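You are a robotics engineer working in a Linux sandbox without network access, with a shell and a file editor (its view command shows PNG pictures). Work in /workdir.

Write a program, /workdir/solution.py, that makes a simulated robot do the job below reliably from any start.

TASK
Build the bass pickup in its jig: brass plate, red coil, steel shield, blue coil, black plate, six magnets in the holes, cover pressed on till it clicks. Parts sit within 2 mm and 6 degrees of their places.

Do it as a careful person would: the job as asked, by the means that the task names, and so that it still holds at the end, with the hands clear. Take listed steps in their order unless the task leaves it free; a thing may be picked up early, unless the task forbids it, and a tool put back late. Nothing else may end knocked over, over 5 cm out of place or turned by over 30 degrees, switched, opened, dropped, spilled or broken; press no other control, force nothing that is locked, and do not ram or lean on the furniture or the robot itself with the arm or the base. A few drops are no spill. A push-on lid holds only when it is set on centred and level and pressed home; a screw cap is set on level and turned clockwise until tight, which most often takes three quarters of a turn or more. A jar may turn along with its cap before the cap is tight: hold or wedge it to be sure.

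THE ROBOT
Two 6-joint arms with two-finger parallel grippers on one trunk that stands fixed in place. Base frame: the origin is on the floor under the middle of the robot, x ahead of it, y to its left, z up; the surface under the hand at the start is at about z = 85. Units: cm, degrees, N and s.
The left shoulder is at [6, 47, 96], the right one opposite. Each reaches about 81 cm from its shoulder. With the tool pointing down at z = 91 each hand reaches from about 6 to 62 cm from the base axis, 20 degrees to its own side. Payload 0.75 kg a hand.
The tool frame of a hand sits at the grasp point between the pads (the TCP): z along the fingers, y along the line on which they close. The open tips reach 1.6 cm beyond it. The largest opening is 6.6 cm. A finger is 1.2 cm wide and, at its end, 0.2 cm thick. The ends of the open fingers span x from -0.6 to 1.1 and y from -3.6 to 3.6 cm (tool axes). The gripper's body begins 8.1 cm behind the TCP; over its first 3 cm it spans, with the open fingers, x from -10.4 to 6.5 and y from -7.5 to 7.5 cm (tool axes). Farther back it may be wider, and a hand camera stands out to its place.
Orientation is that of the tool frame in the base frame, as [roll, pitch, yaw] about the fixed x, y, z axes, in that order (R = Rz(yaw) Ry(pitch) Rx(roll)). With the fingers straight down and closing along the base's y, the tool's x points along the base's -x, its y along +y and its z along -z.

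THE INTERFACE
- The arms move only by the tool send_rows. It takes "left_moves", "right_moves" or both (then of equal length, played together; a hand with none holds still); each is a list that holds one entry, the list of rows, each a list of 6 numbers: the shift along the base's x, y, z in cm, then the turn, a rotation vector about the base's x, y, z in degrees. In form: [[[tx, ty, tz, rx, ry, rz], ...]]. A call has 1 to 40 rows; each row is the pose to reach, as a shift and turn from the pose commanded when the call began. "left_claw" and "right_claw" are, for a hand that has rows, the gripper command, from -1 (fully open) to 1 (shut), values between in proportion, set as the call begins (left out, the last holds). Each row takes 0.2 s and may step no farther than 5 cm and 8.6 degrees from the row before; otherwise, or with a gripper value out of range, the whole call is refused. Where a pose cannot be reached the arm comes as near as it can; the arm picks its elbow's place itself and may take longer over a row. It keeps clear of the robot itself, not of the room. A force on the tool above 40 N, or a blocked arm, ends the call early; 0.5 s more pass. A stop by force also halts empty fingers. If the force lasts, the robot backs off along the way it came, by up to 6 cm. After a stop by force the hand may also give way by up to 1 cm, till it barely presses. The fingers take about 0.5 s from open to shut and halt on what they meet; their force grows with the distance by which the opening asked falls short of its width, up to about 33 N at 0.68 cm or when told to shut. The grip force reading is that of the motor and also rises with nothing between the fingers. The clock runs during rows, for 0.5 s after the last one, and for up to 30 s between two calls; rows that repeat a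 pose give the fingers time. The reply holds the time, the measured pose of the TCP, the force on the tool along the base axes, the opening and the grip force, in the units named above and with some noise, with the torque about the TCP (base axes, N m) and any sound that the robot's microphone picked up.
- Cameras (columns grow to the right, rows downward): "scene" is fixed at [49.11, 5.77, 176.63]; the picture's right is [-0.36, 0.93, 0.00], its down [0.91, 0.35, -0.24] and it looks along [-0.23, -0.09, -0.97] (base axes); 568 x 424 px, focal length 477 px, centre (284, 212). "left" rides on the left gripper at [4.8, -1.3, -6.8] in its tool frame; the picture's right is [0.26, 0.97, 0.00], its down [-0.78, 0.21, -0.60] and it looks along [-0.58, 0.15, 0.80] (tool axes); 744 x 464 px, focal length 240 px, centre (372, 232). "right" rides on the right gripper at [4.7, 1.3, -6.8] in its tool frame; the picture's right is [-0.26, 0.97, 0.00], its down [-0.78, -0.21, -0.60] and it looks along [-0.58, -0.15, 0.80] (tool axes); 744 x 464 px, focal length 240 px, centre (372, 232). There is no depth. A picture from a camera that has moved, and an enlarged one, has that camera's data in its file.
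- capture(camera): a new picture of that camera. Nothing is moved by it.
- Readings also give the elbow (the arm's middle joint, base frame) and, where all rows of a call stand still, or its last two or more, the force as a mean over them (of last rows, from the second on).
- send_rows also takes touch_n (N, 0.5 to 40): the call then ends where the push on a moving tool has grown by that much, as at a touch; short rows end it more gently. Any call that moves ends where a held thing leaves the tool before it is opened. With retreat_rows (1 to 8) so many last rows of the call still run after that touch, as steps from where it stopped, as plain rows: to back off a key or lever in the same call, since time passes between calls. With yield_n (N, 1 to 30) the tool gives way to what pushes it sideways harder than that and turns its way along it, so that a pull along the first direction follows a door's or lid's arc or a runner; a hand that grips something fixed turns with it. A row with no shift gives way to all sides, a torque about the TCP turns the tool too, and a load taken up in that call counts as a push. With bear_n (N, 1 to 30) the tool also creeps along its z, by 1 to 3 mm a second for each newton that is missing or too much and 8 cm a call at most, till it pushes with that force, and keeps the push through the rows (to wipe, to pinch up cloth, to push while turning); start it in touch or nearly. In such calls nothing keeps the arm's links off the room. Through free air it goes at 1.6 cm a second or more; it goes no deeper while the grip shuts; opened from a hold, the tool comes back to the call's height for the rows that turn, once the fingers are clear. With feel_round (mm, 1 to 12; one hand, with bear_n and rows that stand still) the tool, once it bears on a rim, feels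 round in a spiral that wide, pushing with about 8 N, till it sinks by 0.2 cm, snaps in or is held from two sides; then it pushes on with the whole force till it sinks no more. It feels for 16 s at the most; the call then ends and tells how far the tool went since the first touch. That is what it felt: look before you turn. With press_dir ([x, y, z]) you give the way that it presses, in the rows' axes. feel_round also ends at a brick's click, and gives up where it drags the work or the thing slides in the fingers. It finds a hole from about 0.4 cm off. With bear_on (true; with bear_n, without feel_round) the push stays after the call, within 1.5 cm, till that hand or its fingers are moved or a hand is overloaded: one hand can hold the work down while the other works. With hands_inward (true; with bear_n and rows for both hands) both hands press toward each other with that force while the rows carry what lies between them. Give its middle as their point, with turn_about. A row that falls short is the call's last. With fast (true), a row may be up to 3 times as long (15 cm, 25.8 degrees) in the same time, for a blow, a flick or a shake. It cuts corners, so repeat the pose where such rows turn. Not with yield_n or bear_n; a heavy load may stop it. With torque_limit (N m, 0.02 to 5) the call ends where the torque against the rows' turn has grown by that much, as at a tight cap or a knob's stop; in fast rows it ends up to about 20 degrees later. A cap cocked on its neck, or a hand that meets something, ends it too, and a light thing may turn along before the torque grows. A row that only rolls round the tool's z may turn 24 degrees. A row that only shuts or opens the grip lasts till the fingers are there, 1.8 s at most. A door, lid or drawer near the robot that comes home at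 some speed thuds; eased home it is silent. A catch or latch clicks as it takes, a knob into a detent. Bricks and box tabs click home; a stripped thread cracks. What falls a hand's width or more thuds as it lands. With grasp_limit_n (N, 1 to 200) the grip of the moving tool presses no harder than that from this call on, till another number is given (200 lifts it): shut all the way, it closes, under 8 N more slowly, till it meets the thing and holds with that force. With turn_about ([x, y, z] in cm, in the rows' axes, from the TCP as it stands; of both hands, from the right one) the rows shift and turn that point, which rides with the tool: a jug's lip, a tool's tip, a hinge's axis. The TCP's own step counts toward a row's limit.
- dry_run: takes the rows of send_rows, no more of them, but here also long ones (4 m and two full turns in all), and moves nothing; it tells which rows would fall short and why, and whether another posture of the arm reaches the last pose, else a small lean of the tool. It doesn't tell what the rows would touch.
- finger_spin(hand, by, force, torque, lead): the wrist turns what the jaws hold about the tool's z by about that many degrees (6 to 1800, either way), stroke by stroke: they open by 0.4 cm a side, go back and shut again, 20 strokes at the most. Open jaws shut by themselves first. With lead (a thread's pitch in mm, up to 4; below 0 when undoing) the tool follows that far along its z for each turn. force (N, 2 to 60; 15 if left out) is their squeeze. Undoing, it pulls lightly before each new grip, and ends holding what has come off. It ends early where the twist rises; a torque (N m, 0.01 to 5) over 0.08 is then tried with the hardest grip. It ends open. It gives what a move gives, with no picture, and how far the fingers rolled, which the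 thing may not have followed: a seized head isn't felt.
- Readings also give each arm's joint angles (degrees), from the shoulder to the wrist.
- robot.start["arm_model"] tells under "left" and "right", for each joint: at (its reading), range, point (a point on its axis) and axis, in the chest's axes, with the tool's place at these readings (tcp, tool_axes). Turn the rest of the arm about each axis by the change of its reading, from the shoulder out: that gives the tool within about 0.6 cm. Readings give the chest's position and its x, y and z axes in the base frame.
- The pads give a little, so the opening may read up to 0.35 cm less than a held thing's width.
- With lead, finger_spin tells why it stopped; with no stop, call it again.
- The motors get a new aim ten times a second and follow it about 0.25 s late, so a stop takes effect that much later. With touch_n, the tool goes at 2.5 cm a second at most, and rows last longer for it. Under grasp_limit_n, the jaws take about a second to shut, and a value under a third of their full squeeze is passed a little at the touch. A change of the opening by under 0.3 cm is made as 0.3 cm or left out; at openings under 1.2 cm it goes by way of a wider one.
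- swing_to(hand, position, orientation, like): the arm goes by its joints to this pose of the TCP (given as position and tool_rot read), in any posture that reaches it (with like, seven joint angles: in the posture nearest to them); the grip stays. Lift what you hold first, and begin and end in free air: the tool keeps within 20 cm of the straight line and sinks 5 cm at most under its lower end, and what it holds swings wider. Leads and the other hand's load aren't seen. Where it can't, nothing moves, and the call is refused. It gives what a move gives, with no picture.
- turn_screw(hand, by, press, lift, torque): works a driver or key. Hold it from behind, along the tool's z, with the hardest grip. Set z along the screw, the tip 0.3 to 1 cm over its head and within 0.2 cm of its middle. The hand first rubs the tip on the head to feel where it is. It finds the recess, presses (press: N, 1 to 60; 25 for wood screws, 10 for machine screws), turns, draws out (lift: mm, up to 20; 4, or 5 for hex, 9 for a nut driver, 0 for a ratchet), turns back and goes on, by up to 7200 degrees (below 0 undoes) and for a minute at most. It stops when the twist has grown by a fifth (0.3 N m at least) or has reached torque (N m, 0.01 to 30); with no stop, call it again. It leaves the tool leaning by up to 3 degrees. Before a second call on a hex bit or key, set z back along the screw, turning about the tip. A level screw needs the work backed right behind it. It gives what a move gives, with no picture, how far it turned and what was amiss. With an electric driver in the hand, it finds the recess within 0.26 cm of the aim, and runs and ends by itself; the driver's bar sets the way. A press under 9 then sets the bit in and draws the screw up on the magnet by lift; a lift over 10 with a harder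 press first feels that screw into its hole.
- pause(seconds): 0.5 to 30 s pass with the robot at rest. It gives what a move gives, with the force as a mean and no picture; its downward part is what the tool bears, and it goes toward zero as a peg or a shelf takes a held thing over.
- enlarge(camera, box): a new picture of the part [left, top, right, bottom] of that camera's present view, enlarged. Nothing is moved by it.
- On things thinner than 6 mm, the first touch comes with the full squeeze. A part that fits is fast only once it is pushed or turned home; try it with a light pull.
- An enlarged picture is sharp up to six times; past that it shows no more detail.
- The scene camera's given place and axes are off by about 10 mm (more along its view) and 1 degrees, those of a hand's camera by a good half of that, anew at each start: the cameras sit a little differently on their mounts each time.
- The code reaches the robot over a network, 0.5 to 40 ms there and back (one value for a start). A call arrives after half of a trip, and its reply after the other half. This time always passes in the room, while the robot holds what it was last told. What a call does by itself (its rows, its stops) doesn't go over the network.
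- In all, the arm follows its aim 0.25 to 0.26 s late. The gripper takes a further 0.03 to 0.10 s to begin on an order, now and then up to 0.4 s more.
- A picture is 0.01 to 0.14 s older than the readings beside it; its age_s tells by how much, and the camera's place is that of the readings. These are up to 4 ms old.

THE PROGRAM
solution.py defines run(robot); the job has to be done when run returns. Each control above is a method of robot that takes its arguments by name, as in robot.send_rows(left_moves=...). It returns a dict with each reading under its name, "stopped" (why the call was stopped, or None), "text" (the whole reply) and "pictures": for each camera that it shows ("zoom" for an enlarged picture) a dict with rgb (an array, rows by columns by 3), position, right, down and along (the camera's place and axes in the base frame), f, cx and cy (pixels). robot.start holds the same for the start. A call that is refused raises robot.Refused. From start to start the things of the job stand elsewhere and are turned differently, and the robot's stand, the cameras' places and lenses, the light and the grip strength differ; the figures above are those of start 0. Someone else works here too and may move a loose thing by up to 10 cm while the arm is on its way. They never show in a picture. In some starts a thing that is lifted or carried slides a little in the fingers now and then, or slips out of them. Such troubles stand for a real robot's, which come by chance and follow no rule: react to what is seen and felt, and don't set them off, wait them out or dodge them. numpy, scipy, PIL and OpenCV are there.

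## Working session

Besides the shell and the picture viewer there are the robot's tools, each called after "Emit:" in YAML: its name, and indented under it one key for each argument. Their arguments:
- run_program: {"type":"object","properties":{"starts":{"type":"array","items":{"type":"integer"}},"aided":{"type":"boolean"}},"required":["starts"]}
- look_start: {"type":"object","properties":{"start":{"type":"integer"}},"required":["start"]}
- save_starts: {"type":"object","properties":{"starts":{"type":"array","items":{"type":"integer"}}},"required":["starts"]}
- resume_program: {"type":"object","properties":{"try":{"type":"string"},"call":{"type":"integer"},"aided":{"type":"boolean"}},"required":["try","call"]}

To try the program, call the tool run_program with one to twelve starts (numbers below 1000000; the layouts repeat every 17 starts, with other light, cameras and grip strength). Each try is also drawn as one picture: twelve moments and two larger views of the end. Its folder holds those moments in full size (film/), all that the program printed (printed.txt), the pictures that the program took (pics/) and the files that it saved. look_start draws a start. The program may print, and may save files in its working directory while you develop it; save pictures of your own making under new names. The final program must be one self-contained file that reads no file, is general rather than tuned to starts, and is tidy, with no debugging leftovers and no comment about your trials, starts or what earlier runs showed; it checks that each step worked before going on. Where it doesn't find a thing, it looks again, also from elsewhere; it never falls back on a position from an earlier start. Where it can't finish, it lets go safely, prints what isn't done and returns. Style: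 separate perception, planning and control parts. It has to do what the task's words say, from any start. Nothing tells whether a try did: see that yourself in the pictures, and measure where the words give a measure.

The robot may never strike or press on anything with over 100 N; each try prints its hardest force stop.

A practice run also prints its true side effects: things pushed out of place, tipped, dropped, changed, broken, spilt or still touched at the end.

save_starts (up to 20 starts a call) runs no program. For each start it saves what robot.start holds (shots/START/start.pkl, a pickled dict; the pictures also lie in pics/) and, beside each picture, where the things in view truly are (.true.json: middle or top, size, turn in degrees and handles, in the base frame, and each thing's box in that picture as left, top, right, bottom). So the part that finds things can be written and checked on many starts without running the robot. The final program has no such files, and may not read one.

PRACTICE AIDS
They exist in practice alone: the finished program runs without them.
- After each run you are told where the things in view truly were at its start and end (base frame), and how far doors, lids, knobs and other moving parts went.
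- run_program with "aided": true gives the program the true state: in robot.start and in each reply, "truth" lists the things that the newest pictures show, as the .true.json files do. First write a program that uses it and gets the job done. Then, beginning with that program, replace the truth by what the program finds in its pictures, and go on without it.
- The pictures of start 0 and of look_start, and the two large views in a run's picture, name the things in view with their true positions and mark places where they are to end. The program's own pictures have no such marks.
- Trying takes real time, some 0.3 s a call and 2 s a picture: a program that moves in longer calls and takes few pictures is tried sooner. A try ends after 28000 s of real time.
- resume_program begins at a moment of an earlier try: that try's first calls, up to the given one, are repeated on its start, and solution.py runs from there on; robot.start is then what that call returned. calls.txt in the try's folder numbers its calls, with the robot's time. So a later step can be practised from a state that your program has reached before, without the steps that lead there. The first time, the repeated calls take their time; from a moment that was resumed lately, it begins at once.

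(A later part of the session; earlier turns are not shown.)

```bash
cd /workdir && cat src/a_geo.py src/b_shapes.py src/c_vision.py
```

```text
import copy
from dataclasses import dataclass

import cv2
import numpy as np
from scipy.linalg import block_diag
from scipy.spatial.transform import Rotation


class Trouble(Exception):
    """A step did not work out."""


class Missing(Trouble):
    def __init__(self, thing):
        super().__init__(f'the {thing.name} is not where it was')
        self.thing = thing


# ======================================================================================
# Rigid-body helpers. Poses are 4x4 matrices; lengths are in cm and angles in degrees.
# ======================================================================================

def turn(vector):
    """Rotation matrix of a rotation vector."""
    return cv2.Rodrigues(np.radians(np.asarray(vector, float)))[0]


def turn_vector(matrix):
    return Rotation.from_matrix(matrix).as_rotvec(degrees=True)


def pose(position=(0, 0, 0), rotation=None):
    result = np.eye(4)
    result[:3, 3] = position
    if rotation is not None:
        result[:3, :3] = rotation
    return result


def flat_pose(position, yaw):
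    return pose(position, turn([0, 0, yaw]))


def inverse(frame):
    rotation = frame[:3, :3].T
    return pose(-rotation @ frame[:3, 3], rotation)


def apply(frame, points):
    return np.asarray(points, float) @ frame[:3, :3].T + frame[:3, 3]


def difference(goal, frame):
    """Shift and turn, in the outer axes, that take frame to goal."""
    return np.r_[goal[:3, 3] - frame[:3, 3], turn_vector(goal[:3, :3] @ frame[:3, :3].T)]


def moved(frame, step):
    """Frame shifted and turned about its own origin, in the outer axes."""
    rotation = turn(step[3:]) @ frame[:3, :3] if len(step) > 3 else frame[:3, :3]
    return pose(frame[:3, 3] + step[:3], rotation)


def raised(frame, height):
    return moved(frame, [0, 0, height])


def yaw_of(frame):
    return np.degrees(np.arctan2(frame[1, 0], frame[0, 0]))


def lean_of(frame):
    return np.degrees(np.arccos(np.clip(frame[2, 2], -1, 1)))


def wrap(angle, period=360.0):
    return (angle + period / 2) % period - period / 2


def norm(vector):
    return float(np.linalg.norm(vector))


# ======================================================================================
# What the things look like. A thing's frame sits in the middle of its underside, with x
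# along its length and z up.
# ======================================================================================

BENCH = 85.0
SAMPLE = 0.06                       # spacing of the points along a modelled edge
HOLES = (np.arange(6) - 2.5) * 1.7  # places of the magnet holes along a part
PIN_X, PIN_RADIUS, PIN_TOP = 5.6, 0.2, 2.9
JIG_TOP, FENCE, RAIL_TOP = 1.4, 0.44, 1.3
MAGNET_RADIUS, MAGNET_LENGTH = 0.475, 2.8
SOCKETS = [(x, y, 0.5) for y in (-1.9, 1.9) for x in (-4.0, 0.0, 4.0)]


class Shape:
    """The edges by which a thing is recognised and the blocks with which it hides others."""

    def __init__(self, length, width, height):
        self.size = np.array([length, width, height])
        self.edges = np.zeros((0, 13))  # point, tangent, wall's normal, wall's height, trust, at foot, rounding
        self.blocks = []                # lowest and highest corner

    def add(self, points, tangents, wall, trust, foot_trust, rounding=0.0):
        """Edges that run anticlockwise round a face, with a wall of that height below."""
        count = len(points)
        normals = np.cross(tangents, [0, 0, 1])
        top = np.c_[points, tangents, normals, np.tile([wall, trust, 0, rounding], (count, 1))]
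        foot = np.c_[points - [0, 0, wall], tangents, normals, np.tile([-wall, foot_trust, 1, 0], (count, 1))]
        self.edges = np.vstack([self.edges] + [top] * (trust > 0) + [foot] * (foot_trust > 0))

    def line(self, start, end, wall=0.0, trust=1.0, foot_trust=0.0, rounding=0.0):
        """With rounding, this is the axis of a rod, whose outline shows to the right of it."""
        start, end = np.array(start, float), np.array(end, float)
        count = max(1, round(norm(end - start) / SAMPLE))
        points = start + np.outer((np.arange(count) + 0.5) / count, end - start)
        self.add(points, np.tile((end - start) / norm(end - start), (count, 1)), wall, trust, foot_trust, rounding)

    def arc(self, centre, radius, first=0, last=360, wall=0.0, trust=1.0, foot_trust=0.0):
        count = max(1, round(radius * np.radians(abs(last - first)) / SAMPLE))
        angles = np.radians(first + (last - first) * (np.arange(count) + 0.5) / count)
        outward = np.c_[np.cos(angles), np.sin(angles), np.zeros(count)]
        tangents = np.sign(last - first) * np.cross([0, 0, 1], outward)
        self.add(np.array(centre) + radius * outward, tangents, wall, trust, foot_trust)

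    def hole(self, centre, radius, wall, trust=1.0):
        self.arc(centre, radius, 360, 0, wall, trust)

    def outline(self, centre, length, width, corner=0.0, wall=0.0, trust=1.0, foot_trust=0.0):
        inset = max(corner, 0.08)
        for quarter in range(4):
            frame = flat_pose(centre, 90 * quarter)
            out, along = (length / 2, width / 2) if quarter % 2 == 0 else (width / 2, length / 2)
            self.line(*apply(frame, [[out, inset - along, 0], [out, along - inset, 0]]), wall, trust, foot_trust)
            if corner:
                middle = apply(frame, [out - corner, along - corner, 0])
                self.arc(middle, corner, 90 * quarter, 90 * quarter + 90, wall, trust, foot_trust)

    def block(self, x, y, length, width, foot, top):
        self.blocks.append([[x - length / 2, y - width / 2, foot], [x + length / 2, y + width / 2, top]])

    def post(self, x, y, radius, foot, top):
        self.line((x, y, foot), (x, y, top), rounding=radius)
        self.line((x, y, top), (x, y, foot), rounding=radius)
        self.block(x, y, 1.7 * radius, 1.7 * radius, foot, top)


def layer_shape(height, foot_trust=0.0, stripes=False):
    shape = Shape(12.2, 2.7, height)
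    shape.outline((0, 0, height), 12.19, 2.69, 0.53, height, foot_trust=foot_trust)
    shape.block(0, 0, 12.2, 2.7, 0, height)
    for x in HOLES:
        shape.hole((x, 0, height), 0.492, height)
    for side in (-1, 1):
        shape.hole((side * PIN_X, 0, height), 0.215, height)
        if stripes:
            shape.outline((0, side * 0.97, height), 10.41, 0.58)
    return shape


def brass_shape():
    """Its rim mirrors the light, so the chamfered tips of its pins count for more."""
    shape = Shape(13.2, 3.4, 0.5)
    shape.outline((0, 0, 0.485), 13.19, 3.39, 0, 0.47, 0.6, foot_trust=0.6)
    shape.block(0, 0, 13.2, 3.4, 0, 0.5)
    for side in (-1, 1):
        shape.post(side * PIN_X, 0, PIN_RADIUS, 0.55, PIN_TOP - 0.15)
        shape.arc((side * PIN_X, 0, PIN_TOP - 0.1), PIN_RADIUS, wall=2.3, trust=4.0, foot_trust=1.5)
        shape.arc((side * PIN_X, 0, PIN_TOP), PIN_RADIUS / 2, trust=4.0)
    return shape


def cover_shape():
    shape = Shape(13.0, 3.4, 2.7)
    shape.outline((0, 0, 2.7), 13.03, 3.4, 0.32, 2.7, foot_trust=0.5)
    shape.block(0, 0, 13.0, 3.4, 0, 2.7)
    for x in HOLES:
        shape.hole((x, 0, 2.7), 0.517, 0.15)
    return shape


def magnet_shape():
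    shape = Shape(2 * MAGNET_RADIUS, 2 * MAGNET_RADIUS, MAGNET_LENGTH)
    shape.arc((0, 0, MAGNET_LENGTH - 0.08), MAGNET_RADIUS, wall=2.7)
    shape.arc((0, 0, MAGNET_LENGTH), MAGNET_RADIUS - 0.08, trust=0.5)
    shape.arc((0, 0, MAGNET_LENGTH - 0.08), MAGNET_RADIUS, wall=MAGNET_LENGTH - 0.16, trust=0, foot_trust=1.0)
    shape.post(0, 0, MAGNET_RADIUS, 0.1, MAGNET_LENGTH - 0.1)
    return shape


def jig_shape():
    shape = Shape(17.0, 6.4, JIG_TOP)
    shape.outline((0, 0, JIG_TOP - 0.02), 17.0, 6.38, 0.12, JIG_TOP - 0.15, foot_trust=0.2)
    shape.block(0, 0, 17.0, 6.4, 0, JIG_TOP)
    for end in (-1, 1):
        shape.arc((end * 7.82, 0, JIG_TOP + 0.04), 0.333)
        for side in (-1, 1):
            for x, y, length, width in ((6.845, 1.34, 0.37, 1.57), (6.06, 1.94, 1.19, 0.37)):
                shape.outline((end * x, side * y, JIG_TOP + FENCE - 0.02), length, width, 0, FENCE, 0.3)
                shape.block(end * x, side * y, length, width, JIG_TOP, JIG_TOP + FENCE - 0.02)
    return shape


def magnet_rack_shape():
    shape = Shape(11.6, 6.8, 1.4)
    shape.outline((0, 0, 1.4), 11.6, 6.8, 0, 1.3)
    shape.block(0, 0, 11.6, 6.8, 0, 1.4)
    return shape


SHAPES = {
    'jig': jig_shape(),
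    'magnet rack': magnet_rack_shape(),
    'brass plate': brass_shape(),
    'red coil': layer_shape(1.0, stripes=True),
    'steel shield': layer_shape(0.2),
    'blue coil': layer_shape(1.0, stripes=True),
    'black plate': layer_shape(0.2, foot_trust=1.0),
    'cover': cover_shape(),
    'magnet': magnet_shape(),
}


def finger_shape(opening):
    """The edges of both fingers that a hand camera sees against the bench, in the tool frame."""
    shape = Shape(0, 0, 0)
    for side in (-1, 1):
        place = np.array([[0.714, 0.018, 1.6], [-0.25, 0.018, 1.6], [-1.136, 0.263, -0.9],
                          [0.714, 0.233, 1.6], [1.238, 1.294, -0.9]]) + [0, opening / 2, 0]
        place[:, 1] *= side
        for start, end, first, last in ((0, 1, 0.1, 0.9), (1, 2, 0.05, 1.4), (3, 4, 0.05, 0.85)):
            shape.line(*(place[start] + share * (place[end] - place[start]) for share in (first, last)))
    return shape


def finger_hulls(opening):
    """For each finger, the corners of two solids that together enclose it, in the tool frame."""
    sections = [(1.66, -0.33, 0.79, -0.04, 0.3), (-0.9, -1.24, 1.33, 0.17, 1.4),
                (-2.2, -1.72, 1.55, 0.28, 1.95), (-5.5, -3.0, 2.3, 0.3, 5.8)]
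    return [np.array([[x, side * (opening / 2 + y), z] for z, *spans in sections[first:first + count]
                      for x in spans[:2] for y in spans[2:]])
            for side in (-1, 1) for first, count in ((0, 3), (2, 2))]

# ======================================================================================
# Perception, part 1: fitting modelled edges to pictures.
# ======================================================================================

SPACING = 2.5     # pixels between the places at which an edge is measured
EDGE_NOISE = 1.5  # pixels; generous, since neighbouring measurements err alike
# Doubts of the pose of a thing on the bench: the spread of its shift and turn, in the base's axes.
AT_REST = np.array([0.05, 0.05, 0.03, 0.2, 0.2, 0.25])
RELEASED = np.array([0.1, 0.1, 0.2, 1.2, 1.2, 0.5])
ROUGH = np.array([0.5, 0.5, 0, 0, 0, 2.5])
ASTRAY = np.array([0.5, 0.5, 0.6, 3.0, 3.0, 3.0])


class Thing:
    """A shape at a pose; doubt is the spread of that pose's shift and turn."""

    def __init__(self, name, frame, doubt=(0, 0, 0, 0, 0, 0), shape=None):
        self.name = name
        self.shape = shape or SHAPES[name]
        self.frame = frame
        self.doubt = np.array(doubt, float)
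        self.loose = False  # whether it may turn out to be farther off than that
        self.seen = 0.0     # length of its edges in view at the last fit, in pixels
        self.support = 0.0  # share of that length which the picture bore out

    @property
    def shown(self):
        return self.seen > 30 and self.support > 0.5

    def take_over(self, found):
        self.frame, self.seen, self.support = found.frame, found.seen, found.support
        self.doubt = np.minimum(self.doubt, np.maximum(found.doubt, AT_REST))


def edge_contrast(rgb):
    """Squared contrast at each pixel, with the edge's direction as a doubled angle."""
    smooth = cv2.GaussianBlur(rgb.astype(np.float32), (0, 0), 0.8)
    scale = 1 / (8 * (40 + 0.4 * cv2.GaussianBlur(smooth.mean(axis=2), (0, 0), 3)))[..., None]
    across = cv2.Sobel(smooth, cv2.CV_32F, 1, 0) * scale
    down = cv2.Sobel(smooth, cv2.CV_32F, 0, 1) * scale
    return np.dstack([(across ** 2 - down ** 2).sum(axis=2), 2 * (across * down).sum(axis=2)])


def edge_field(contrast, blur):
    """Edge directions, all of about equal strength, spread over that many pixels."""
    strength = np.linalg.norm(contrast, axis=2, keepdims=True)
    return cv2.GaussianBlur(contrast / (strength + 0.06 ** 2), (0, 0), blur)


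class View:
    """One picture, ready for the search for edges."""

    def __init__(self, picture):
        axes = np.array([picture['right'], picture['down'], picture['along']], float).T
        self.camera = pose(picture['position'], Rotation.from_matrix(axes).as_matrix())
        self.focal = float(picture['f'])
        self.centre = np.array([picture['cx'], picture['cy']], float)
        self.rgb = np.asarray(picture['rgb'], np.uint8)
        self.size = np.array(self.rgb.shape[1::-1])
        self.free = np.ones(self.rgb.shape[:2], np.uint8)
        self.contrast = edge_contrast(self.rgb)
        self.fields = {}

    def pixels(self, local):
        return self.centre + self.focal * local[..., :2] / np.maximum(local[..., 2:], 0.05)

    def project(self, points, camera):
        return self.pixels(apply(inverse(camera), points))

    def sample(self, image, pixels):
        grid = (pixels - 0.5).astype(np.float32)
        return cv2.remap(image, grid[..., 0], grid[..., 1], cv2.INTER_LINEAR, borderMode=cv2.BORDER_CONSTANT)

    def shows(self, pixels, margin=3):
        inside = np.all((pixels > margin) & (pixels < self.size - margin), axis=-1)
        cells = np.clip(pixels, 0, self.size - 1).astype(int)
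        return inside & (self.free[cells[..., 1], cells[..., 0]] > 0)

    def blank(self, corners, camera):
        """Leave out what lies behind the solid with these corners."""
        pixels = np.clip(self.project(corners, camera), -5000, 5000)
        cv2.fillPoly(self.free, [cv2.convexHull(pixels.astype(np.int32))], 0)
        self.fields = {}

    def field(self, blur):
        if blur not in self.fields:
            self.fields[blur] = edge_field(self.contrast * self.free[..., None], blur)
        return self.fields[blur]

    def nearest_edges(self, pixels, normals, reach):
        """Offset along each normal to the likeliest edge, and how clear that edge is."""
        steps = np.arange(-np.ceil(reach) - 1, np.ceil(reach) + 1.1, 0.5 if reach < 4 else 1.0)
        contrast = self.sample(self.contrast, pixels[:, None] + steps[:, None] * normals[:, None])
        strength = np.sqrt(np.maximum(0, np.einsum('nsk,nk->ns', contrast, doubled(normals))))
        before, here, after = strength[:, :-2], strength[:, 1:-1], strength[:, 2:]
        clear = np.where((here >= before) & (here > after), here ** 2 / (here ** 2 + 0.05 ** 2), 0)
        best = np.argmax(clear * np.sqrt(here) * np.exp(-0.5 * (steps[1:-1] / (0.6 * reach)) ** 2), axis=1)
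        rows = np.arange(len(pixels))
        before, here, after = before[rows, best], here[rows, best], after[rows, best]
        between = np.clip(0.5 * (after - before) / (2 * here - before - after + 1e-9), -0.5, 0.5)
        return steps[best + 1] + between * (steps[1] - steps[0]), clear[rows, best]


def doubled(normals):
    return np.stack([normals[..., 0] ** 2 - normals[..., 1] ** 2, 2 * normals[..., 0] * normals[..., 1]], axis=-1)


def hidden(points, eye, thing, margin):
    """Whether the thing's blocks, grown by the margin, stand between the eye and each point."""
    if not thing.shape.blocks:
        return np.zeros(len(points), bool)
    inward = inverse(thing.frame)
    start = apply(inward, eye)
    rays = apply(inward, points) - start
    blocks = np.array(thing.shape.blocks) + np.outer([-1, 1], [margin, margin, -0.02]) - start
    cuts = blocks[None] / np.where(np.abs(rays) < 1e-9, 1e-9, rays)[:, None, None]
    enter, leave = cuts.min(axis=2).max(axis=2), cuts.max(axis=2).min(axis=2)
    return np.any((enter < leave) & (enter < 1) & (leave > 0), axis=1)


def image_normals(view, camera, points, tangents):
    """Pixels of the points, the edges' normals there and the pixels that one sample spans."""
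    pixels = view.project(points, camera)
    along = view.project(points + SAMPLE * tangents, camera) - pixels
    span = np.linalg.norm(along, axis=1) + 1e-9
    return pixels, along[:, ::-1] * [1, -1] / span[:, None], span


def visible_edges(view, camera, thing, others):
    """Points, tangents and weights of the thing's edges that can be told apart in the view."""
    eye = apply(inverse(thing.frame), camera[:3, 3])
    edges = thing.shape.edges.copy()
    sideways = np.cross(edges[:, 3:6], eye - edges[:, :3])
    edges[:, :3] += edges[:, 12:] * sideways / (np.linalg.norm(sideways, axis=1, keepdims=True) + 1e-9)
    local_camera = inverse(thing.frame) @ camera
    pixels, normals, span = image_normals(view, local_camera, edges[:, :3], edges[:, 3:6])
    wall = np.abs(np.sum(normals * (view.project(edges[:, :3] - np.outer(edges[:, 9], [0, 0, 1]), local_camera)
                                    - pixels), axis=1))
    facing = np.sum(edges[:, 6:9] * (eye - edges[:, :3]), axis=1) > 0
    usable = np.where(edges[:, 11] > 0, facing & ((wall > 3.5) | (edges[:, 10] >= 1)),
                      ~facing | (wall < 0.7) | (wall > 3.5))
    usable &= view.shows(pixels) & (apply(inverse(local_camera), edges[:, :3])[:, 2] > 1)
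    chosen = np.flatnonzero(usable)
    travelled = np.cumsum(np.minimum(span[chosen], SPACING)) // SPACING
    edges = edges[chosen[np.diff(travelled, prepend=0) > 0]]
    points = apply(thing.frame, edges[:, :3])
    shown = ~hidden(points, camera[:3, 3], thing, -0.15)
    for other in others:
        if other is not thing:
            shown &= ~hidden(points, camera[:3, 3], other, 0.08)
    return edges[shown, :3], edges[shown, 3:6], edges[shown, 10]


def pixel_slopes(view, camera, points, normals):
    """How far each point's pixel goes along its normal when the point is shifted."""
    local = apply(inverse(camera), points)
    slope = np.c_[normals, -np.sum(normals * local[:, :2], axis=1) / local[:, 2]] * view.focal / local[:, 2:]
    return slope @ camera[:3, :3].T


def measure(view, camera, frame, edges, reach):
    """Pixel offsets of the edges, their weights, and the offsets' change with a shift of each point."""
    points, tangents = apply(frame, edges[0]), edges[1] @ frame[:3, :3].T
    pixels, normals, _ = image_normals(view, camera, points, tangents)
    offsets, clear = view.nearest_edges(pixels, normals, reach)
    return points, offsets, clear * edges[2], pixel_slopes(view, camera, points, normals)


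def motion_slopes(points, slope, centre):
    """Change of each pixel offset with a shift of the points and their turn about the centre."""
    return np.c_[slope, np.radians(np.cross(points - centre, slope))]


def spread(doubt):
    return np.diag(np.maximum(doubt, 1e-4) ** 2)


@dataclass
class Fit:
    """A camera and things as a picture shows them."""
    camera: np.ndarray
    covariance: np.ndarray
    things: list

    @property
    def seen(self):
        return sum(thing.seen for thing in self.things)

    @property
    def support(self):
        return sum(thing.seen * thing.support for thing in self.things) / max(1.0, self.seen)


def fit(views, camera, covariance, things, blockers=(), reaches=(4, 3, 2, 1.5), start=None):
    """Adjust a camera and copies of the things, within their doubts, till the edges match the views.

    The views share the camera. Start is a first guess for the camera and each thing.
    """
    priors = [camera] + [thing.frame for thing in things]
    frames = list(start or priors)
    things = [copy.copy(thing) for thing in things]
    stiffness = block_diag(np.linalg.inv(covariance), *(np.linalg.inv(spread(thing.doubt)) for thing in things))
    for index, reach in enumerate(reaches):
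        for thing, frame in zip(things, frames[1:]):
            thing.frame, thing.seen, thing.support = frame, 0.0, 0.0
        if index in (0, len(reaches) - 2):
            sights = [(number, view, visible_edges(view, frames[0], thing, things + list(blockers)))
                      for number, thing in enumerate(things) for view in views]
            sights = [sight for sight in sights if len(sight[2][0])]
        if not sights:
            return Fit(camera, covariance, things)
        measured = []
        for number, view, edges in sights:
            points, offsets, weights, slope = measure(view, frames[0], frames[number + 1], edges, reach)
            rows = np.zeros((len(points), len(stiffness)))
            rows[:, :6] = -motion_slopes(points, slope, frames[0][:3, 3])
            rows[:, 6 * number + 6:6 * number + 12] = motion_slopes(points, slope, frames[number + 1][:3, 3])
            measured.append((rows, offsets, weights, edges[2], np.full(len(points), number)))
        rows, offsets, weights, trust, owners = map(np.concatenate, zip(*measured))
        pull = stiffness @ np.concatenate([difference(prior, frame) for prior, frame in zip(priors, frames)])
        step = np.zeros(len(stiffness))
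        for width in (0.7, 0.45, 0.3):
            robust = weights / (1 + ((offsets - rows @ step) / (width * reach)) ** 2) ** 2 / EDGE_NOISE ** 2
            information = rows.T @ (rows * robust[:, None]) + stiffness
            step = np.linalg.solve(information, rows.T @ (robust * offsets) + pull)
        frames = [moved(frame, part) for frame, part in zip(frames, step.reshape(-1, 6))]
    agreed = weights * (np.abs(offsets - rows @ step) < 1.0)
    posterior = np.linalg.inv(information)
    for number, thing in enumerate(things):
        thing.frame = frames[number + 1]
        thing.seen = SPACING * trust[owners == number].sum()
        thing.support = SPACING * agreed[owners == number].sum() / max(thing.seen, SPACING)
        thing.doubt = np.sqrt(np.diag(posterior))[6 * number + 6:6 * number + 12]
    return Fit(frames[0], posterior[:6, :6], things)


def motions_about(centre, steps):
    motions = np.tile(np.eye(4), (len(steps), 1, 1))
    motions[:, :3, :3] = Rotation.from_rotvec(steps[:, 3:], degrees=True).as_matrix()
    motions[:, :3, 3] = centre + steps[:, :3] - motions[:, :3, :3] @ centre
    return motions


def lattice(counts):
    """All integer vectors within the ellipsoid of these half axes."""
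    axes = [np.arange(-int(count), int(count) + 1) for count in counts]
    grid = np.stack(np.meshgrid(*axes, indexing='ij'), axis=-1).reshape(-1, len(counts))
    return grid[np.sum((grid / np.maximum(counts, 1e-9)) ** 2, axis=1) <= 1.2]


def likely_motions(view, camera, things, blockers, centre, covariance, count=3):
    """The rigid motions of all the things together, about the centre, that best match the view.

    The motions that the covariance allows are tried coarsely on blurred edges, the best ever more finely.
    """
    sights = [(thing, visible_edges(view, camera, thing, list(things) + list(blockers))) for thing in things]
    points = np.vstack([apply(thing.frame, edges[0]) for thing, edges in sights])
    tangents = np.vstack([edges[1] @ thing.frame[:3, :3].T for thing, edges in sights])
    trust = np.concatenate([edges[2] for _, edges in sights])
    if len(points) < 10:
        return []
    points, tangents, trust = (part[::1 + len(points) // 260] for part in (points, tangents, trust))
    normals = image_normals(view, camera, points, tangents)[1]
    directions = doubled(normals) * trust[:, None]
    root = np.linalg.cholesky(covariance)
    slopes = motion_slopes(points, pixel_slopes(view, camera, points, normals), centre) @ root
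    _, pixel_spread, axes = np.linalg.svd(slopes / np.sqrt(len(points)), full_matrices=False)
    pixel_spread += 1e-6
    per_pixel = axes @ root.T / pixel_spread[:, None]
    pitch = 2.0
    while np.prod(2 * np.floor(3 * pixel_spread / pitch) + 1) > 250000:
        pitch *= 1.15
    trials = lattice(3 * pixel_spread / pitch) * pitch
    while True:
        field, scores = view.field(0.6 * pitch), []
        for batch in np.array_split(trials, 1 + len(trials) // 2000):
            local = inverse(camera) @ motions_about(centre, batch @ per_pixel)
            landing = view.pixels(points @ local[:, :3, :3].transpose(0, 2, 1) + local[:, None, :3, 3])
            scores.append(np.einsum('mnk,nk->m', view.sample(field, landing), directions))
        scores = np.concatenate(scores) * np.exp(-0.01 * np.sum((trials / pixel_spread) ** 2, axis=1))
        best = []
        while len(best) < (count if pitch <= 2 else 10 * count) and scores.max() > -np.inf:
            best.append(trials[np.argmax(scores)])
            scores[np.linalg.norm(trials - best[-1], axis=1) < 1.5 * pitch] = -np.inf
        if pitch <= 2:
            return list(motions_about(centre, np.array(best) @ per_pixel))
        pitch = max(2.0, pitch / 1.8)
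        trials = np.vstack(np.array(best)[:, None] + lattice(1.6 * (3 * pixel_spread > pitch)) * pitch)


def place_camera(views, camera, covariance, things, blockers=()):
    """The best fit of a camera whose pose may be far off."""
    motions = likely_motions(views[-1], camera, things, blockers, camera[:3, 3], covariance)
    starts = [[inverse(motion) @ camera] + [thing.frame for thing in things] for motion in motions] + [None]
    return max((fit(views, camera, covariance, things, blockers, start=start) for start in starts),
               key=lambda result: result.support)


def place_thing(view, camera, thing, blockers=()):
    """The best fit of a thing whose pose may be far off, seen by a camera whose pose is known."""
    motions = likely_motions(view, camera, [thing], blockers, thing.frame[:3, 3], spread(thing.doubt))
    starts = [[camera, motion @ thing.frame] for motion in motions] + [None]
    return max((fit([view], camera, spread(np.zeros(6)), [thing], blockers, start=start) for start in starts),
               key=lambda result: result.support).things[0]
```

```bash
cd /workdir && cat src/d_scene.py src/e_eye.py src/e_stock.py src/f_plan.py
```

```text
# ======================================================================================
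# Perception, part 2: finding a thing anywhere on the bench, by its outline and colour.
# ======================================================================================

PLAN_CORNER, PLAN_SIZE, PLAN_SCALE = np.array([14.0, -52.0]), np.array([58, 100]), 4
# The ranges of warmth (red over blue) and rosiness (red and blue over green) of each top.
TINTS = {
    'jig': ((0.08, 0.6), (-0.2, 0.1)),
    'magnet rack': ((0.1, 0.6), (-0.15, 0.15)),
    'cover': ((-0.03, 0.3), (-0.25, 0.03)),
    'blue coil': ((-1.0, -0.2), (-0.15, 0.25)),
    'red coil': ((0.15, 1.0), (0.11, 1.0)),
    'brass plate': ((0.06, 1.0), (-1.0, -0.02)),
    'black plate': ((-0.15, 0.25), (-0.08, 0.09)),
    'steel shield': ((-0.15, 0.25), (-0.08, 0.09)),
}
FURNISHINGS = ('jig', 'magnet rack')
GREYS = ('black plate', 'steel shield')  # alike but for their brightness
RESTS = (BENCH + RAIL_TOP, BENCH)        # the heights at which a part may lie


def plan_of(view, camera, height):
    """The edges in the level plane at that height, as if seen from straight above."""
    cells = np.mgrid[:PLAN_SIZE[0] * PLAN_SCALE, :PLAN_SIZE[1] * PLAN_SCALE].T
    pixels = view.project(np.dstack([PLAN_CORNER + cells / PLAN_SCALE, np.full(cells.shape[:2], height)]), camera)
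    shown = cv2.erode(view.shows(pixels).astype(np.uint8), np.ones((3, 3), np.uint8))
    return edge_field(edge_contrast(view.sample(view.rgb, pixels)) * shown[..., None], 0.6)


def candidates(view, camera, shape, foot, count=12):
    """The level poses at which the shape's top edges match best, each with its score."""
    edges = shape.edges[(shape.edges[:, [5, 11]] == 0).all(axis=1) & (np.abs(shape.edges[:, 10] - 1) < 0.5)]
    lengthwise = np.abs(edges[:, 3]) > 0.9999
    weights = np.where(lengthwise, 0.4 / lengthwise.sum(), 0.6 / np.sum(~lengthwise))[:, None]
    half = int(np.hypot(edges[:, 0], edges[:, 1]).max() * PLAN_SCALE) + 2
    plan = np.pad(plan_of(view, camera, foot + np.median(edges[:, 2])), ((half, half), (half, half), (0, 0)))
    yaws, scores = np.arange(0, 180, 110 // max(half, 25)), []
    for yaw in yaws:
        rotation = turn([0, 0, yaw])[:2, :2]
        cells = np.round(edges[:, :2] @ rotation.T * PLAN_SCALE).astype(int) + half
        template = np.zeros((2 * half + 1, 2 * half + 1, 2), np.float32)
        np.add.at(template, (cells[:, 1], cells[:, 0]), weights * doubled(edges[:, 6:8] @ rotation.T))
        scores.append(cv2.matchTemplate(plan, template, cv2.TM_CCORR))
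    best, turned, found = np.max(scores, axis=0), np.argmax(scores, axis=0), []
    for _ in range(count):
        _, score, _, (column, row) = cv2.minMaxLoc(best)
        place = PLAN_CORNER + np.array([column, row]) / PLAN_SCALE
        found.append((score, flat_pose([*place, foot], yaws[turned[row, column]])))
        cv2.circle(best, (column, row), int(2.5 * PLAN_SCALE), -1, -1)
    return found


def colours_along(view, camera, thing, across):
    """Warmth, rosiness and brightness along two lines, that far to each side of the thing's middle."""
    length, height = thing.shape.size[0], thing.shape.blocks[0][1][2]
    points = [[x, side * across, height] for x in np.linspace(-0.4, 0.4, 16) * length for side in (-1, 1)]
    pixels = view.project(apply(thing.frame, points), camera)
    red, green, blue = view.sample(view.rgb, pixels[None])[0, view.shows(pixels)].astype(float).T
    light = np.max([red, green, blue], axis=0)
    return (red - blue) / (light + 40), (red - 2 * green + blue) / (light + 40), light


def likeness(view, camera, thing):
    """How far the colours on a thing and around it are as they should be, from 0 to 1."""
    warmth, rosiness, _ = colours_along(view, camera, thing, 0.97)
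    if len(warmth) < 8:
        return 0.0
    (coldest, warmest), (greenest, rosiest) = TINTS[thing.name]
    share = np.mean((coldest < warmth) & (warmth < warmest) & (greenest < rosiness) & (rosiness < rosiest))
    if thing.name in FURNISHINGS:
        around = colours_along(view, camera, thing, thing.shape.size[1] / 2 + 0.8)[0]
        share *= np.mean(np.r_[around < np.median(warmth) - 0.1, 1])
    return share


def convincing(view, camera, thing):
    """Whether the edges and the colours in a close view bear out a thing that was fitted to it."""
    enough = 0.75 if thing.name in FURNISHINGS else 0.6  # their plain outlines are easily mistaken
    return thing.seen > 100 and thing.support > enough and likeness(view, camera, thing) > 0.3


def brightness(sights, thing):
    """How bright a thing's top is beside the whole picture, over the views that show it."""
    shares = [colours_along(view, camera, thing, 0.97)[2] / view.rgb.mean() for view, camera in sights]
    return np.median(np.concatenate(shares))


def covers(thing, point, margin=0.0):
    """Whether the point lies over or under the thing."""
    return bool(np.all(np.abs(apply(inverse(thing.frame), point)[:2]) < thing.shape.size[:2] / 2 + margin))


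def side_by_side(thing, other):
    relative = inverse(other.frame) @ thing.frame
    return abs(relative[0, 3]) < 2.5 and abs(relative[1, 3]) < 34 and abs(wrap(yaw_of(relative), 180)) < 10


def search(view, camera, name, taken):
    """What looks most like the named thing, lying level and on nothing taken."""
    best, least = None, 0.2
    for foot in [BENCH] if name in FURNISHINGS else RESTS:
        for score, frame in candidates(view, camera, SHAPES[name], foot):
            thing = Thing(name, frame, (0.3, 0.3, 0, 0, 0, 2))
            if any(side_by_side(thing, other) for other in taken if other.name not in FURNISHINGS):
                score *= 1.5  # parts most likely still lie in a row in their rack
            if score > least and not any(covers(other, frame[:3, 3], 1.0) for other in taken):
                thing = fit([view], camera, spread(np.zeros(6)), [thing], reaches=(2, 1.5)).things[0]
                score *= likeness(view, camera, thing)
                if score > least:
                    best, least = thing, score
    return best


def search_closely(view, camera, name, known):
    """The named thing, lying level or leaning, if a close view leaves no doubt of it."""
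    thing = search(view, camera, name, known)
    if thing is None:
        return None
    level, leaning = (place_thing(view, camera, Thing(name, thing.frame, doubt), known) for doubt in (ROUGH, ASTRAY))
    level.doubt, leaning.doubt = ROUGH, ASTRAY
    if convincing(view, camera, level):
        return level
    possible = name not in FURNISHINGS and leaning.frame[2, 3] > BENCH - 0.2 and lean_of(leaning.frame) < 20
    return leaning if possible and leaning.support > 0.7 and convincing(view, camera, leaning) else None


# ======================================================================================
# Perception, part 3: a hand's camera, which tells where the hand is and what it holds.
# ======================================================================================

# Doubts of a held thing's pose, in the tool's axes.
HELD = np.array([0.02, 0.02, 0.02, 0.2, 0.2, 0.1])
GRASPED = np.array([0.15, 0.08, 0.1, 1.5, 2.0, 1.0])
SLID = np.array([0.5, 0.1, 0.4, 2.5, 6.0, 1.5])


def block_corners(thing):
    return [apply(thing.frame, np.array(np.meshgrid(*np.array(block).T)).reshape(3, -1).T * [1.01, 1.05, 1])
            for block in thing.shape.blocks]


class Eye:
    def __init__(self, robot, arm):
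        self.robot, self.arm = robot, arm
        self.view = View(robot.start['pictures'][arm.side])
        self.mount = inverse(arm.tool) @ self.view.camera
        self.held = None  # a thing whose pose is given in the tool frame

    @property
    def camera(self):
        return self.arm.tool @ self.mount

    def capture(self):
        self.view = View(self.robot.capture(camera=self.arm.side)['pictures'][self.arm.side])
        return self.view

    def find_mount(self, views):
        """Work out from the fingers in the views how the camera truly sits on the hand."""
        fingers = [Thing('fingers', np.eye(4), shape=finger_shape(self.arm.opening))]
        orders = [views[first:] + views[:first] for first in range(len(views))]
        best = max((place_camera(order, self.mount, spread(np.full(6, 0.5)), fingers) for order in orders),
                   key=lambda result: result.support)
        if best.support > 0.75:
            self.mount = best.camera
        return best.support > 0.75

    def follow_held(self, things):
        held, to_tool = self.held, inverse(self.arm.tool)
        blockers = [Thing(thing.name, to_tool @ thing.frame) for thing in things if thing.name == 'black plate']
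        best = place_thing(self.view, self.mount, held, blockers)
        for doubt in (GRASPED, SLID):
            if best.support < 0.85:
                slid = place_thing(self.view, self.mount, Thing(held.name, held.frame, doubt), blockers)
                best = slid if slid.support > best.support + 0.06 else best
        held.seen, held.support = best.seen, best.support
        if best.support > 0.45:
            held.frame, held.doubt = best.frame, np.maximum(best.doubt, HELD)
        for corners in block_corners(held):
            self.view.blank(corners, self.mount)

    def look(self, things, focus=()):
        """Correct the hand's pose and those of the things from a new picture; tells whether it made sense."""
        view, calibration = self.capture(), self.arm.calibration
        for corners in finger_hulls(self.arm.opening):
            view.blank(corners, self.mount)
        if self.held:
            self.follow_held(things)
        camera, covariance, _ = calibration.camera(self.arm.joints, self.mount)
        for thing in things:
            thing.seen = thing.support = 0.0
        near = [thing for thing in things if norm(thing.frame[:2, 3] - camera[:2, 3]) < 30]
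        if not near:
            return False
        result = place_camera([view], camera, covariance, near)
        if result.support < 0.7:
            calibration.unsettle()
            covariance = calibration.camera(self.arm.joints, self.mount)[1]
            wider = place_camera([view], camera, covariance, near)
            result = wider if wider.support > result.support + 0.05 else result
        start = [result.camera] + [thing.frame for thing in result.things]
        for number, (thing, found) in enumerate(zip(near, result.things)):
            others = [other for other in result.things if other is not found]
            if found.seen > 30 and thing in focus:
                again = place_thing(view, result.camera, thing, others)
                found = max(found, again, key=lambda option: option.support)
            if found.seen > 60 and found.support < 0.8 and thing.loose:
                again = place_thing(view, result.camera, Thing(thing.name, found.frame, ROUGH * 1.3), others)
                if again.support > max(0.6, found.support + 0.1) and again.seen > 0.7 * found.seen:
                    found, thing.frame, thing.doubt = again, again.frame, np.maximum(thing.doubt, ROUGH)
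            start[number + 1] = found.frame
        result = fit([view], camera, covariance, near, reaches=(3, 2, 1.5), start=start)
        for thing, found in zip(near, result.things):
            thing.seen, thing.support = found.seen, found.support
        if sum(thing.seen * thing.support for thing in near if thing.shown) < max(80, 0.3 * result.seen):
            return False
        calibration.learn(self.arm.joints, self.mount, result)
        for thing, found in zip(near, result.things):
            if thing.shown:
                thing.take_over(found)
        return True

    def look_closer(self, thing, guess, others):
        """Search the last picture for a thing that may lie anyhow near the guess."""
        found = place_thing(self.view, self.camera, Thing(thing.name, guess, ASTRAY),
                            [other for other in others if other is not thing])
        if found.shown and found.support > thing.support + 0.1:
            thing.doubt = ASTRAY
            thing.take_over(found)


# ======================================================================================
# Perception, part 4: what lies where.
# ======================================================================================

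class Stock:
    def __init__(self):
        self.named = {}      # the jig, the magnet rack and the parts that are yet to be built in
        self.magnets = []    # those that may still stand in their rack
        self.built = []
        self.proven = set()  # the things that a hand's camera has borne out

    @property
    def things(self):
        return list(self.named.values()) + self.magnets + self.built

    @property
    def unproven(self):
        done = [thing.name for thing in self.built]
        return [name for name in TINTS if self.named.get(name) not in self.proven and name not in done]

    def add(self, thing):
        thing.loose = True
        if thing.name == 'magnet':
            self.magnets.append(thing)
        else:
            self.named[thing.name] = thing
        if thing.name == 'magnet rack':
            self.magnets = []
            for socket in SOCKETS:
                self.add(Thing('magnet', thing.frame @ pose(socket), ROUGH))

    def remove(self, thing):
        self.named = {name: other for name, other in self.named.items() if other is not thing}
        self.magnets = [other for other in self.magnets if other is not thing and thing.name != 'magnet rack']

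    def lose(self, thing):
        """Forget a thing that was not where it should be, and a magnet's rack if that was not there either."""
        self.remove(thing)
        rack = self.named.get('magnet rack')
        if thing.name == 'magnet' and rack and rack.seen > 100 and not rack.shown:
            self.remove(rack)

    def build_in(self, thing):
        self.remove(thing)
        self.built.append(thing)
        thing.loose, thing.doubt = False, AT_REST * [1, 1, 0, 0, 0, 1]
        jig = self.named['jig']
        jig.loose, jig.doubt = False, np.zeros(6)

    def stir(self):
        """Allow for a rack, and all on it, being dragged a little as something is taken from it."""
        for thing in self.things:
            if thing.loose and thing.name != 'jig':
                thing.doubt = np.maximum(thing.doubt, ROUGH / 3)

    def guess_missing(self, view, camera):
        """Search a distant view for the things of which nothing is known."""
        for name in self.unproven:
            if name not in self.named:
                thing = search(view, camera, name, self.named.values())
                if thing:
                    self.add(Thing(name, thing.frame, ROUGH))

    def gauge(self, view):
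        """Correct the things' places, and give the camera's, by how large the things look in a distant view."""
        adrift = [Thing(name, thing.frame, (3, 3, 0, 0, 0, 3)) for name, thing in self.named.items()]
        result = fit([view], view.camera, spread([0.1, 0.1, 3, 0.1, 0.1, 0.1]), adrift, reaches=(2, 2, 1.5, 1.5, 1.5))
        for thing in result.things:
            self.add(Thing(thing.name, thing.frame, ROUGH))
        return result.camera

    def review(self, view, camera):
        """Note which things the latest look bore out."""
        self.proven |= {thing for thing in self.named.values() if convincing(view, camera, thing)}

    def prove_missing(self, sights):
        """Search close views for the things that are not borne out yet."""
        for name in self.unproven:
            known = [thing for thing in self.named.values() if thing in self.proven]
            finds = [thing for thing in (search_closely(*sight, name, known) for sight in sights) if thing]
            if finds:
                thing = max(finds, key=lambda find: find.support * min(find.seen, 500) ** 0.3)
                self.add(thing)
                self.proven.add(thing)

    def conclude(self, sights):
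        """Drop what was not borne out, and name the darker of the two grey plates black."""
        for name in set(self.unproven) & set(self.named):
            self.remove(self.named[name])
        if all(name in self.named for name in GREYS):
            plates = sorted((self.named[name] for name in GREYS), key=lambda plate: brightness(sights, plate))
            for name, plate in zip(GREYS, plates):
                plate.name, plate.shape = name, SHAPES[name]
                self.add(plate)


# ======================================================================================
# Planning: how to hold each thing so that one arm can both take it and set it down.
# ======================================================================================

# Distances of the wrist from the shoulder. In a strained arm the joints' friction reads as an overload.
COMFORTABLE, STRAINED, FARTHEST = 56.0, 57.3, 59.3
WRIST = np.array([0, 0, -20.0])  # in the tool frame
TIP = np.array([0.23, 0, 1.6])   # the middle of the fingertips, in the tool frame
TIP_HALF_WIDTH = 0.48


@dataclass
class Handling:
    """Heights of a thing's underside above its seat, and where the fingertips take it."""
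    level: float      # of the seat above the jig's top
    entry: float      # where it meets the fences, the pins or the holes
    release: float    # where it is let go
    tips: float       # of the fingertips above its underside
    leeway: float     # how far it may be off sideways as it enters
    proud: float = 0.24  # where it counts as seated


HANDLING = {
    'brass plate': Handling(0.0, FENCE, 0.04, 0.1, 0.03),
    'red coil': Handling(0.5, 2.4, 0.1, 0.25, 0.05),
    'steel shield': Handling(1.5, 1.4, 0.25, -0.15, 0.05),
    'blue coil': Handling(1.7, 1.2, 0.1, 0.25, 0.05),
    'black plate': Handling(2.7, 0.2, 0.08, -0.06, 0.035),
    'magnet': Handling(0.5, 2.4, 1.4, 2.1, 0.05),
    'cover': Handling(0.5, 2.4, 0.4, 1.3, 0.06, proud=0.6),
}


@dataclass
class Grip:
    side: str
    hold: np.ndarray  # the tool's pose in the thing's frame
    take_yaw: float   # the thing looks the same turned by these, where it lies and where it goes
    seat_yaw: float
    cost: float


def pointing_down(position, yaw=0.0, tilt=0.0):
    """A tool pose with the fingers down, their tips swung by the tilt toward the yaw's direction."""
    return pose(position, turn([0, 0, yaw]) @ turn([0, -tilt, 0]) @ np.diag([-1.0, 1, -1]))


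def tips_at(position, yaw=0.0, tilt=0.0):
    """The same, with the fingertips' lowest corner at the position's height."""
    return raised(pointing_down(position, yaw, tilt), TIP_HALF_WIDTH * np.sin(np.radians(tilt))) @ pose(-TIP)


def spun(frame, yaw):
    return frame @ flat_pose((0, 0, 0), yaw)


def outward_yaw(frame, shoulder, round_thing):
    """The turn that leaves a thing looking the same and its x pointing most nearly away from the shoulder."""
    away = frame[:2, 3] - shoulder[:2]
    yaw = wrap(np.degrees(np.arctan2(away[1], away[0])) - yaw_of(frame))
    return yaw if round_thing else 180.0 * (abs(yaw) > 90)


def stretch(tool, shoulder):
    return norm(apply(raised(tool, 0.5), WRIST) - shoulder)


def plan_grip(frames, spots, shoulders, round_thing):
    """The arm and the least tilted hold, with the fingertips at one of the spots, that reach the frames."""
    grips = []
    for side, shoulder in shoulders.items():
        yaws = [outward_yaw(frame, shoulder, round_thing) for frame in frames]
        for tilt in range(10 * round_thing, 41, 2):
            for spot in spots:
                hold = tips_at(spot, 0, tilt)
                reach = max(stretch(spun(frame, yaw) @ hold, shoulder) for frame, yaw in zip(frames, yaws))
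                if reach < FARTHEST:
                    cost = (tilt + max(0, tilt - 30) - 4 * spot[0] + 0.1 * reach
                            + 8 * max(0.0, reach - COMFORTABLE) + 40 * max(0.0, reach - STRAINED))
                    grips.append(Grip(side, hold, yaws[0], yaws[-1], cost))
    if not grips:
        raise Trouble('it is out of reach')
    return min(grips, key=lambda grip: grip.cost)


def plan_transfer(thing, seat, shoulders):
    magnet = thing.name == 'magnet'
    tips = max(HANDLING[thing.name].tips, BENCH - thing.frame[2, 3])
    spots = [(-back, 0, tips) for back in ([0.0] if magnet else [1.5, 2.0, 2.5])]
    return plan_grip([thing.frame, seat], spots, shoulders, magnet)


def plan_vantages(things):
    """Hands and poses from which to look over the bench; the first four show the middle of it."""
    x, y = np.median([thing.frame[:2, 3] for thing in things], axis=0) if things else (48.0, 0.0)
    places = [('left', -13, 4, 17), ('left', -9, 4, 12), ('right', -13, -6, 17), ('right', -9, -6, 12),
              ('right', -7, -20, 16), ('right', -20, -16, 18), ('right', -4, -8, 16),
              ('left', -7, 16, 16), ('left', -20, 10, 18), ('left', -4, 4, 16)]
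    return [(side, pointing_down([x + ahead, y + aside, BENCH + height], 0, 10))
            for side, ahead, aside, height in places]


def end_heights(frame, shape, seat):
    """How high above the seat the two ends of a shape at that pose are."""
    return apply(inverse(seat) @ frame, np.outer([1, -1], [shape.size[0] / 2, 0, 0]))[:, 2]
```

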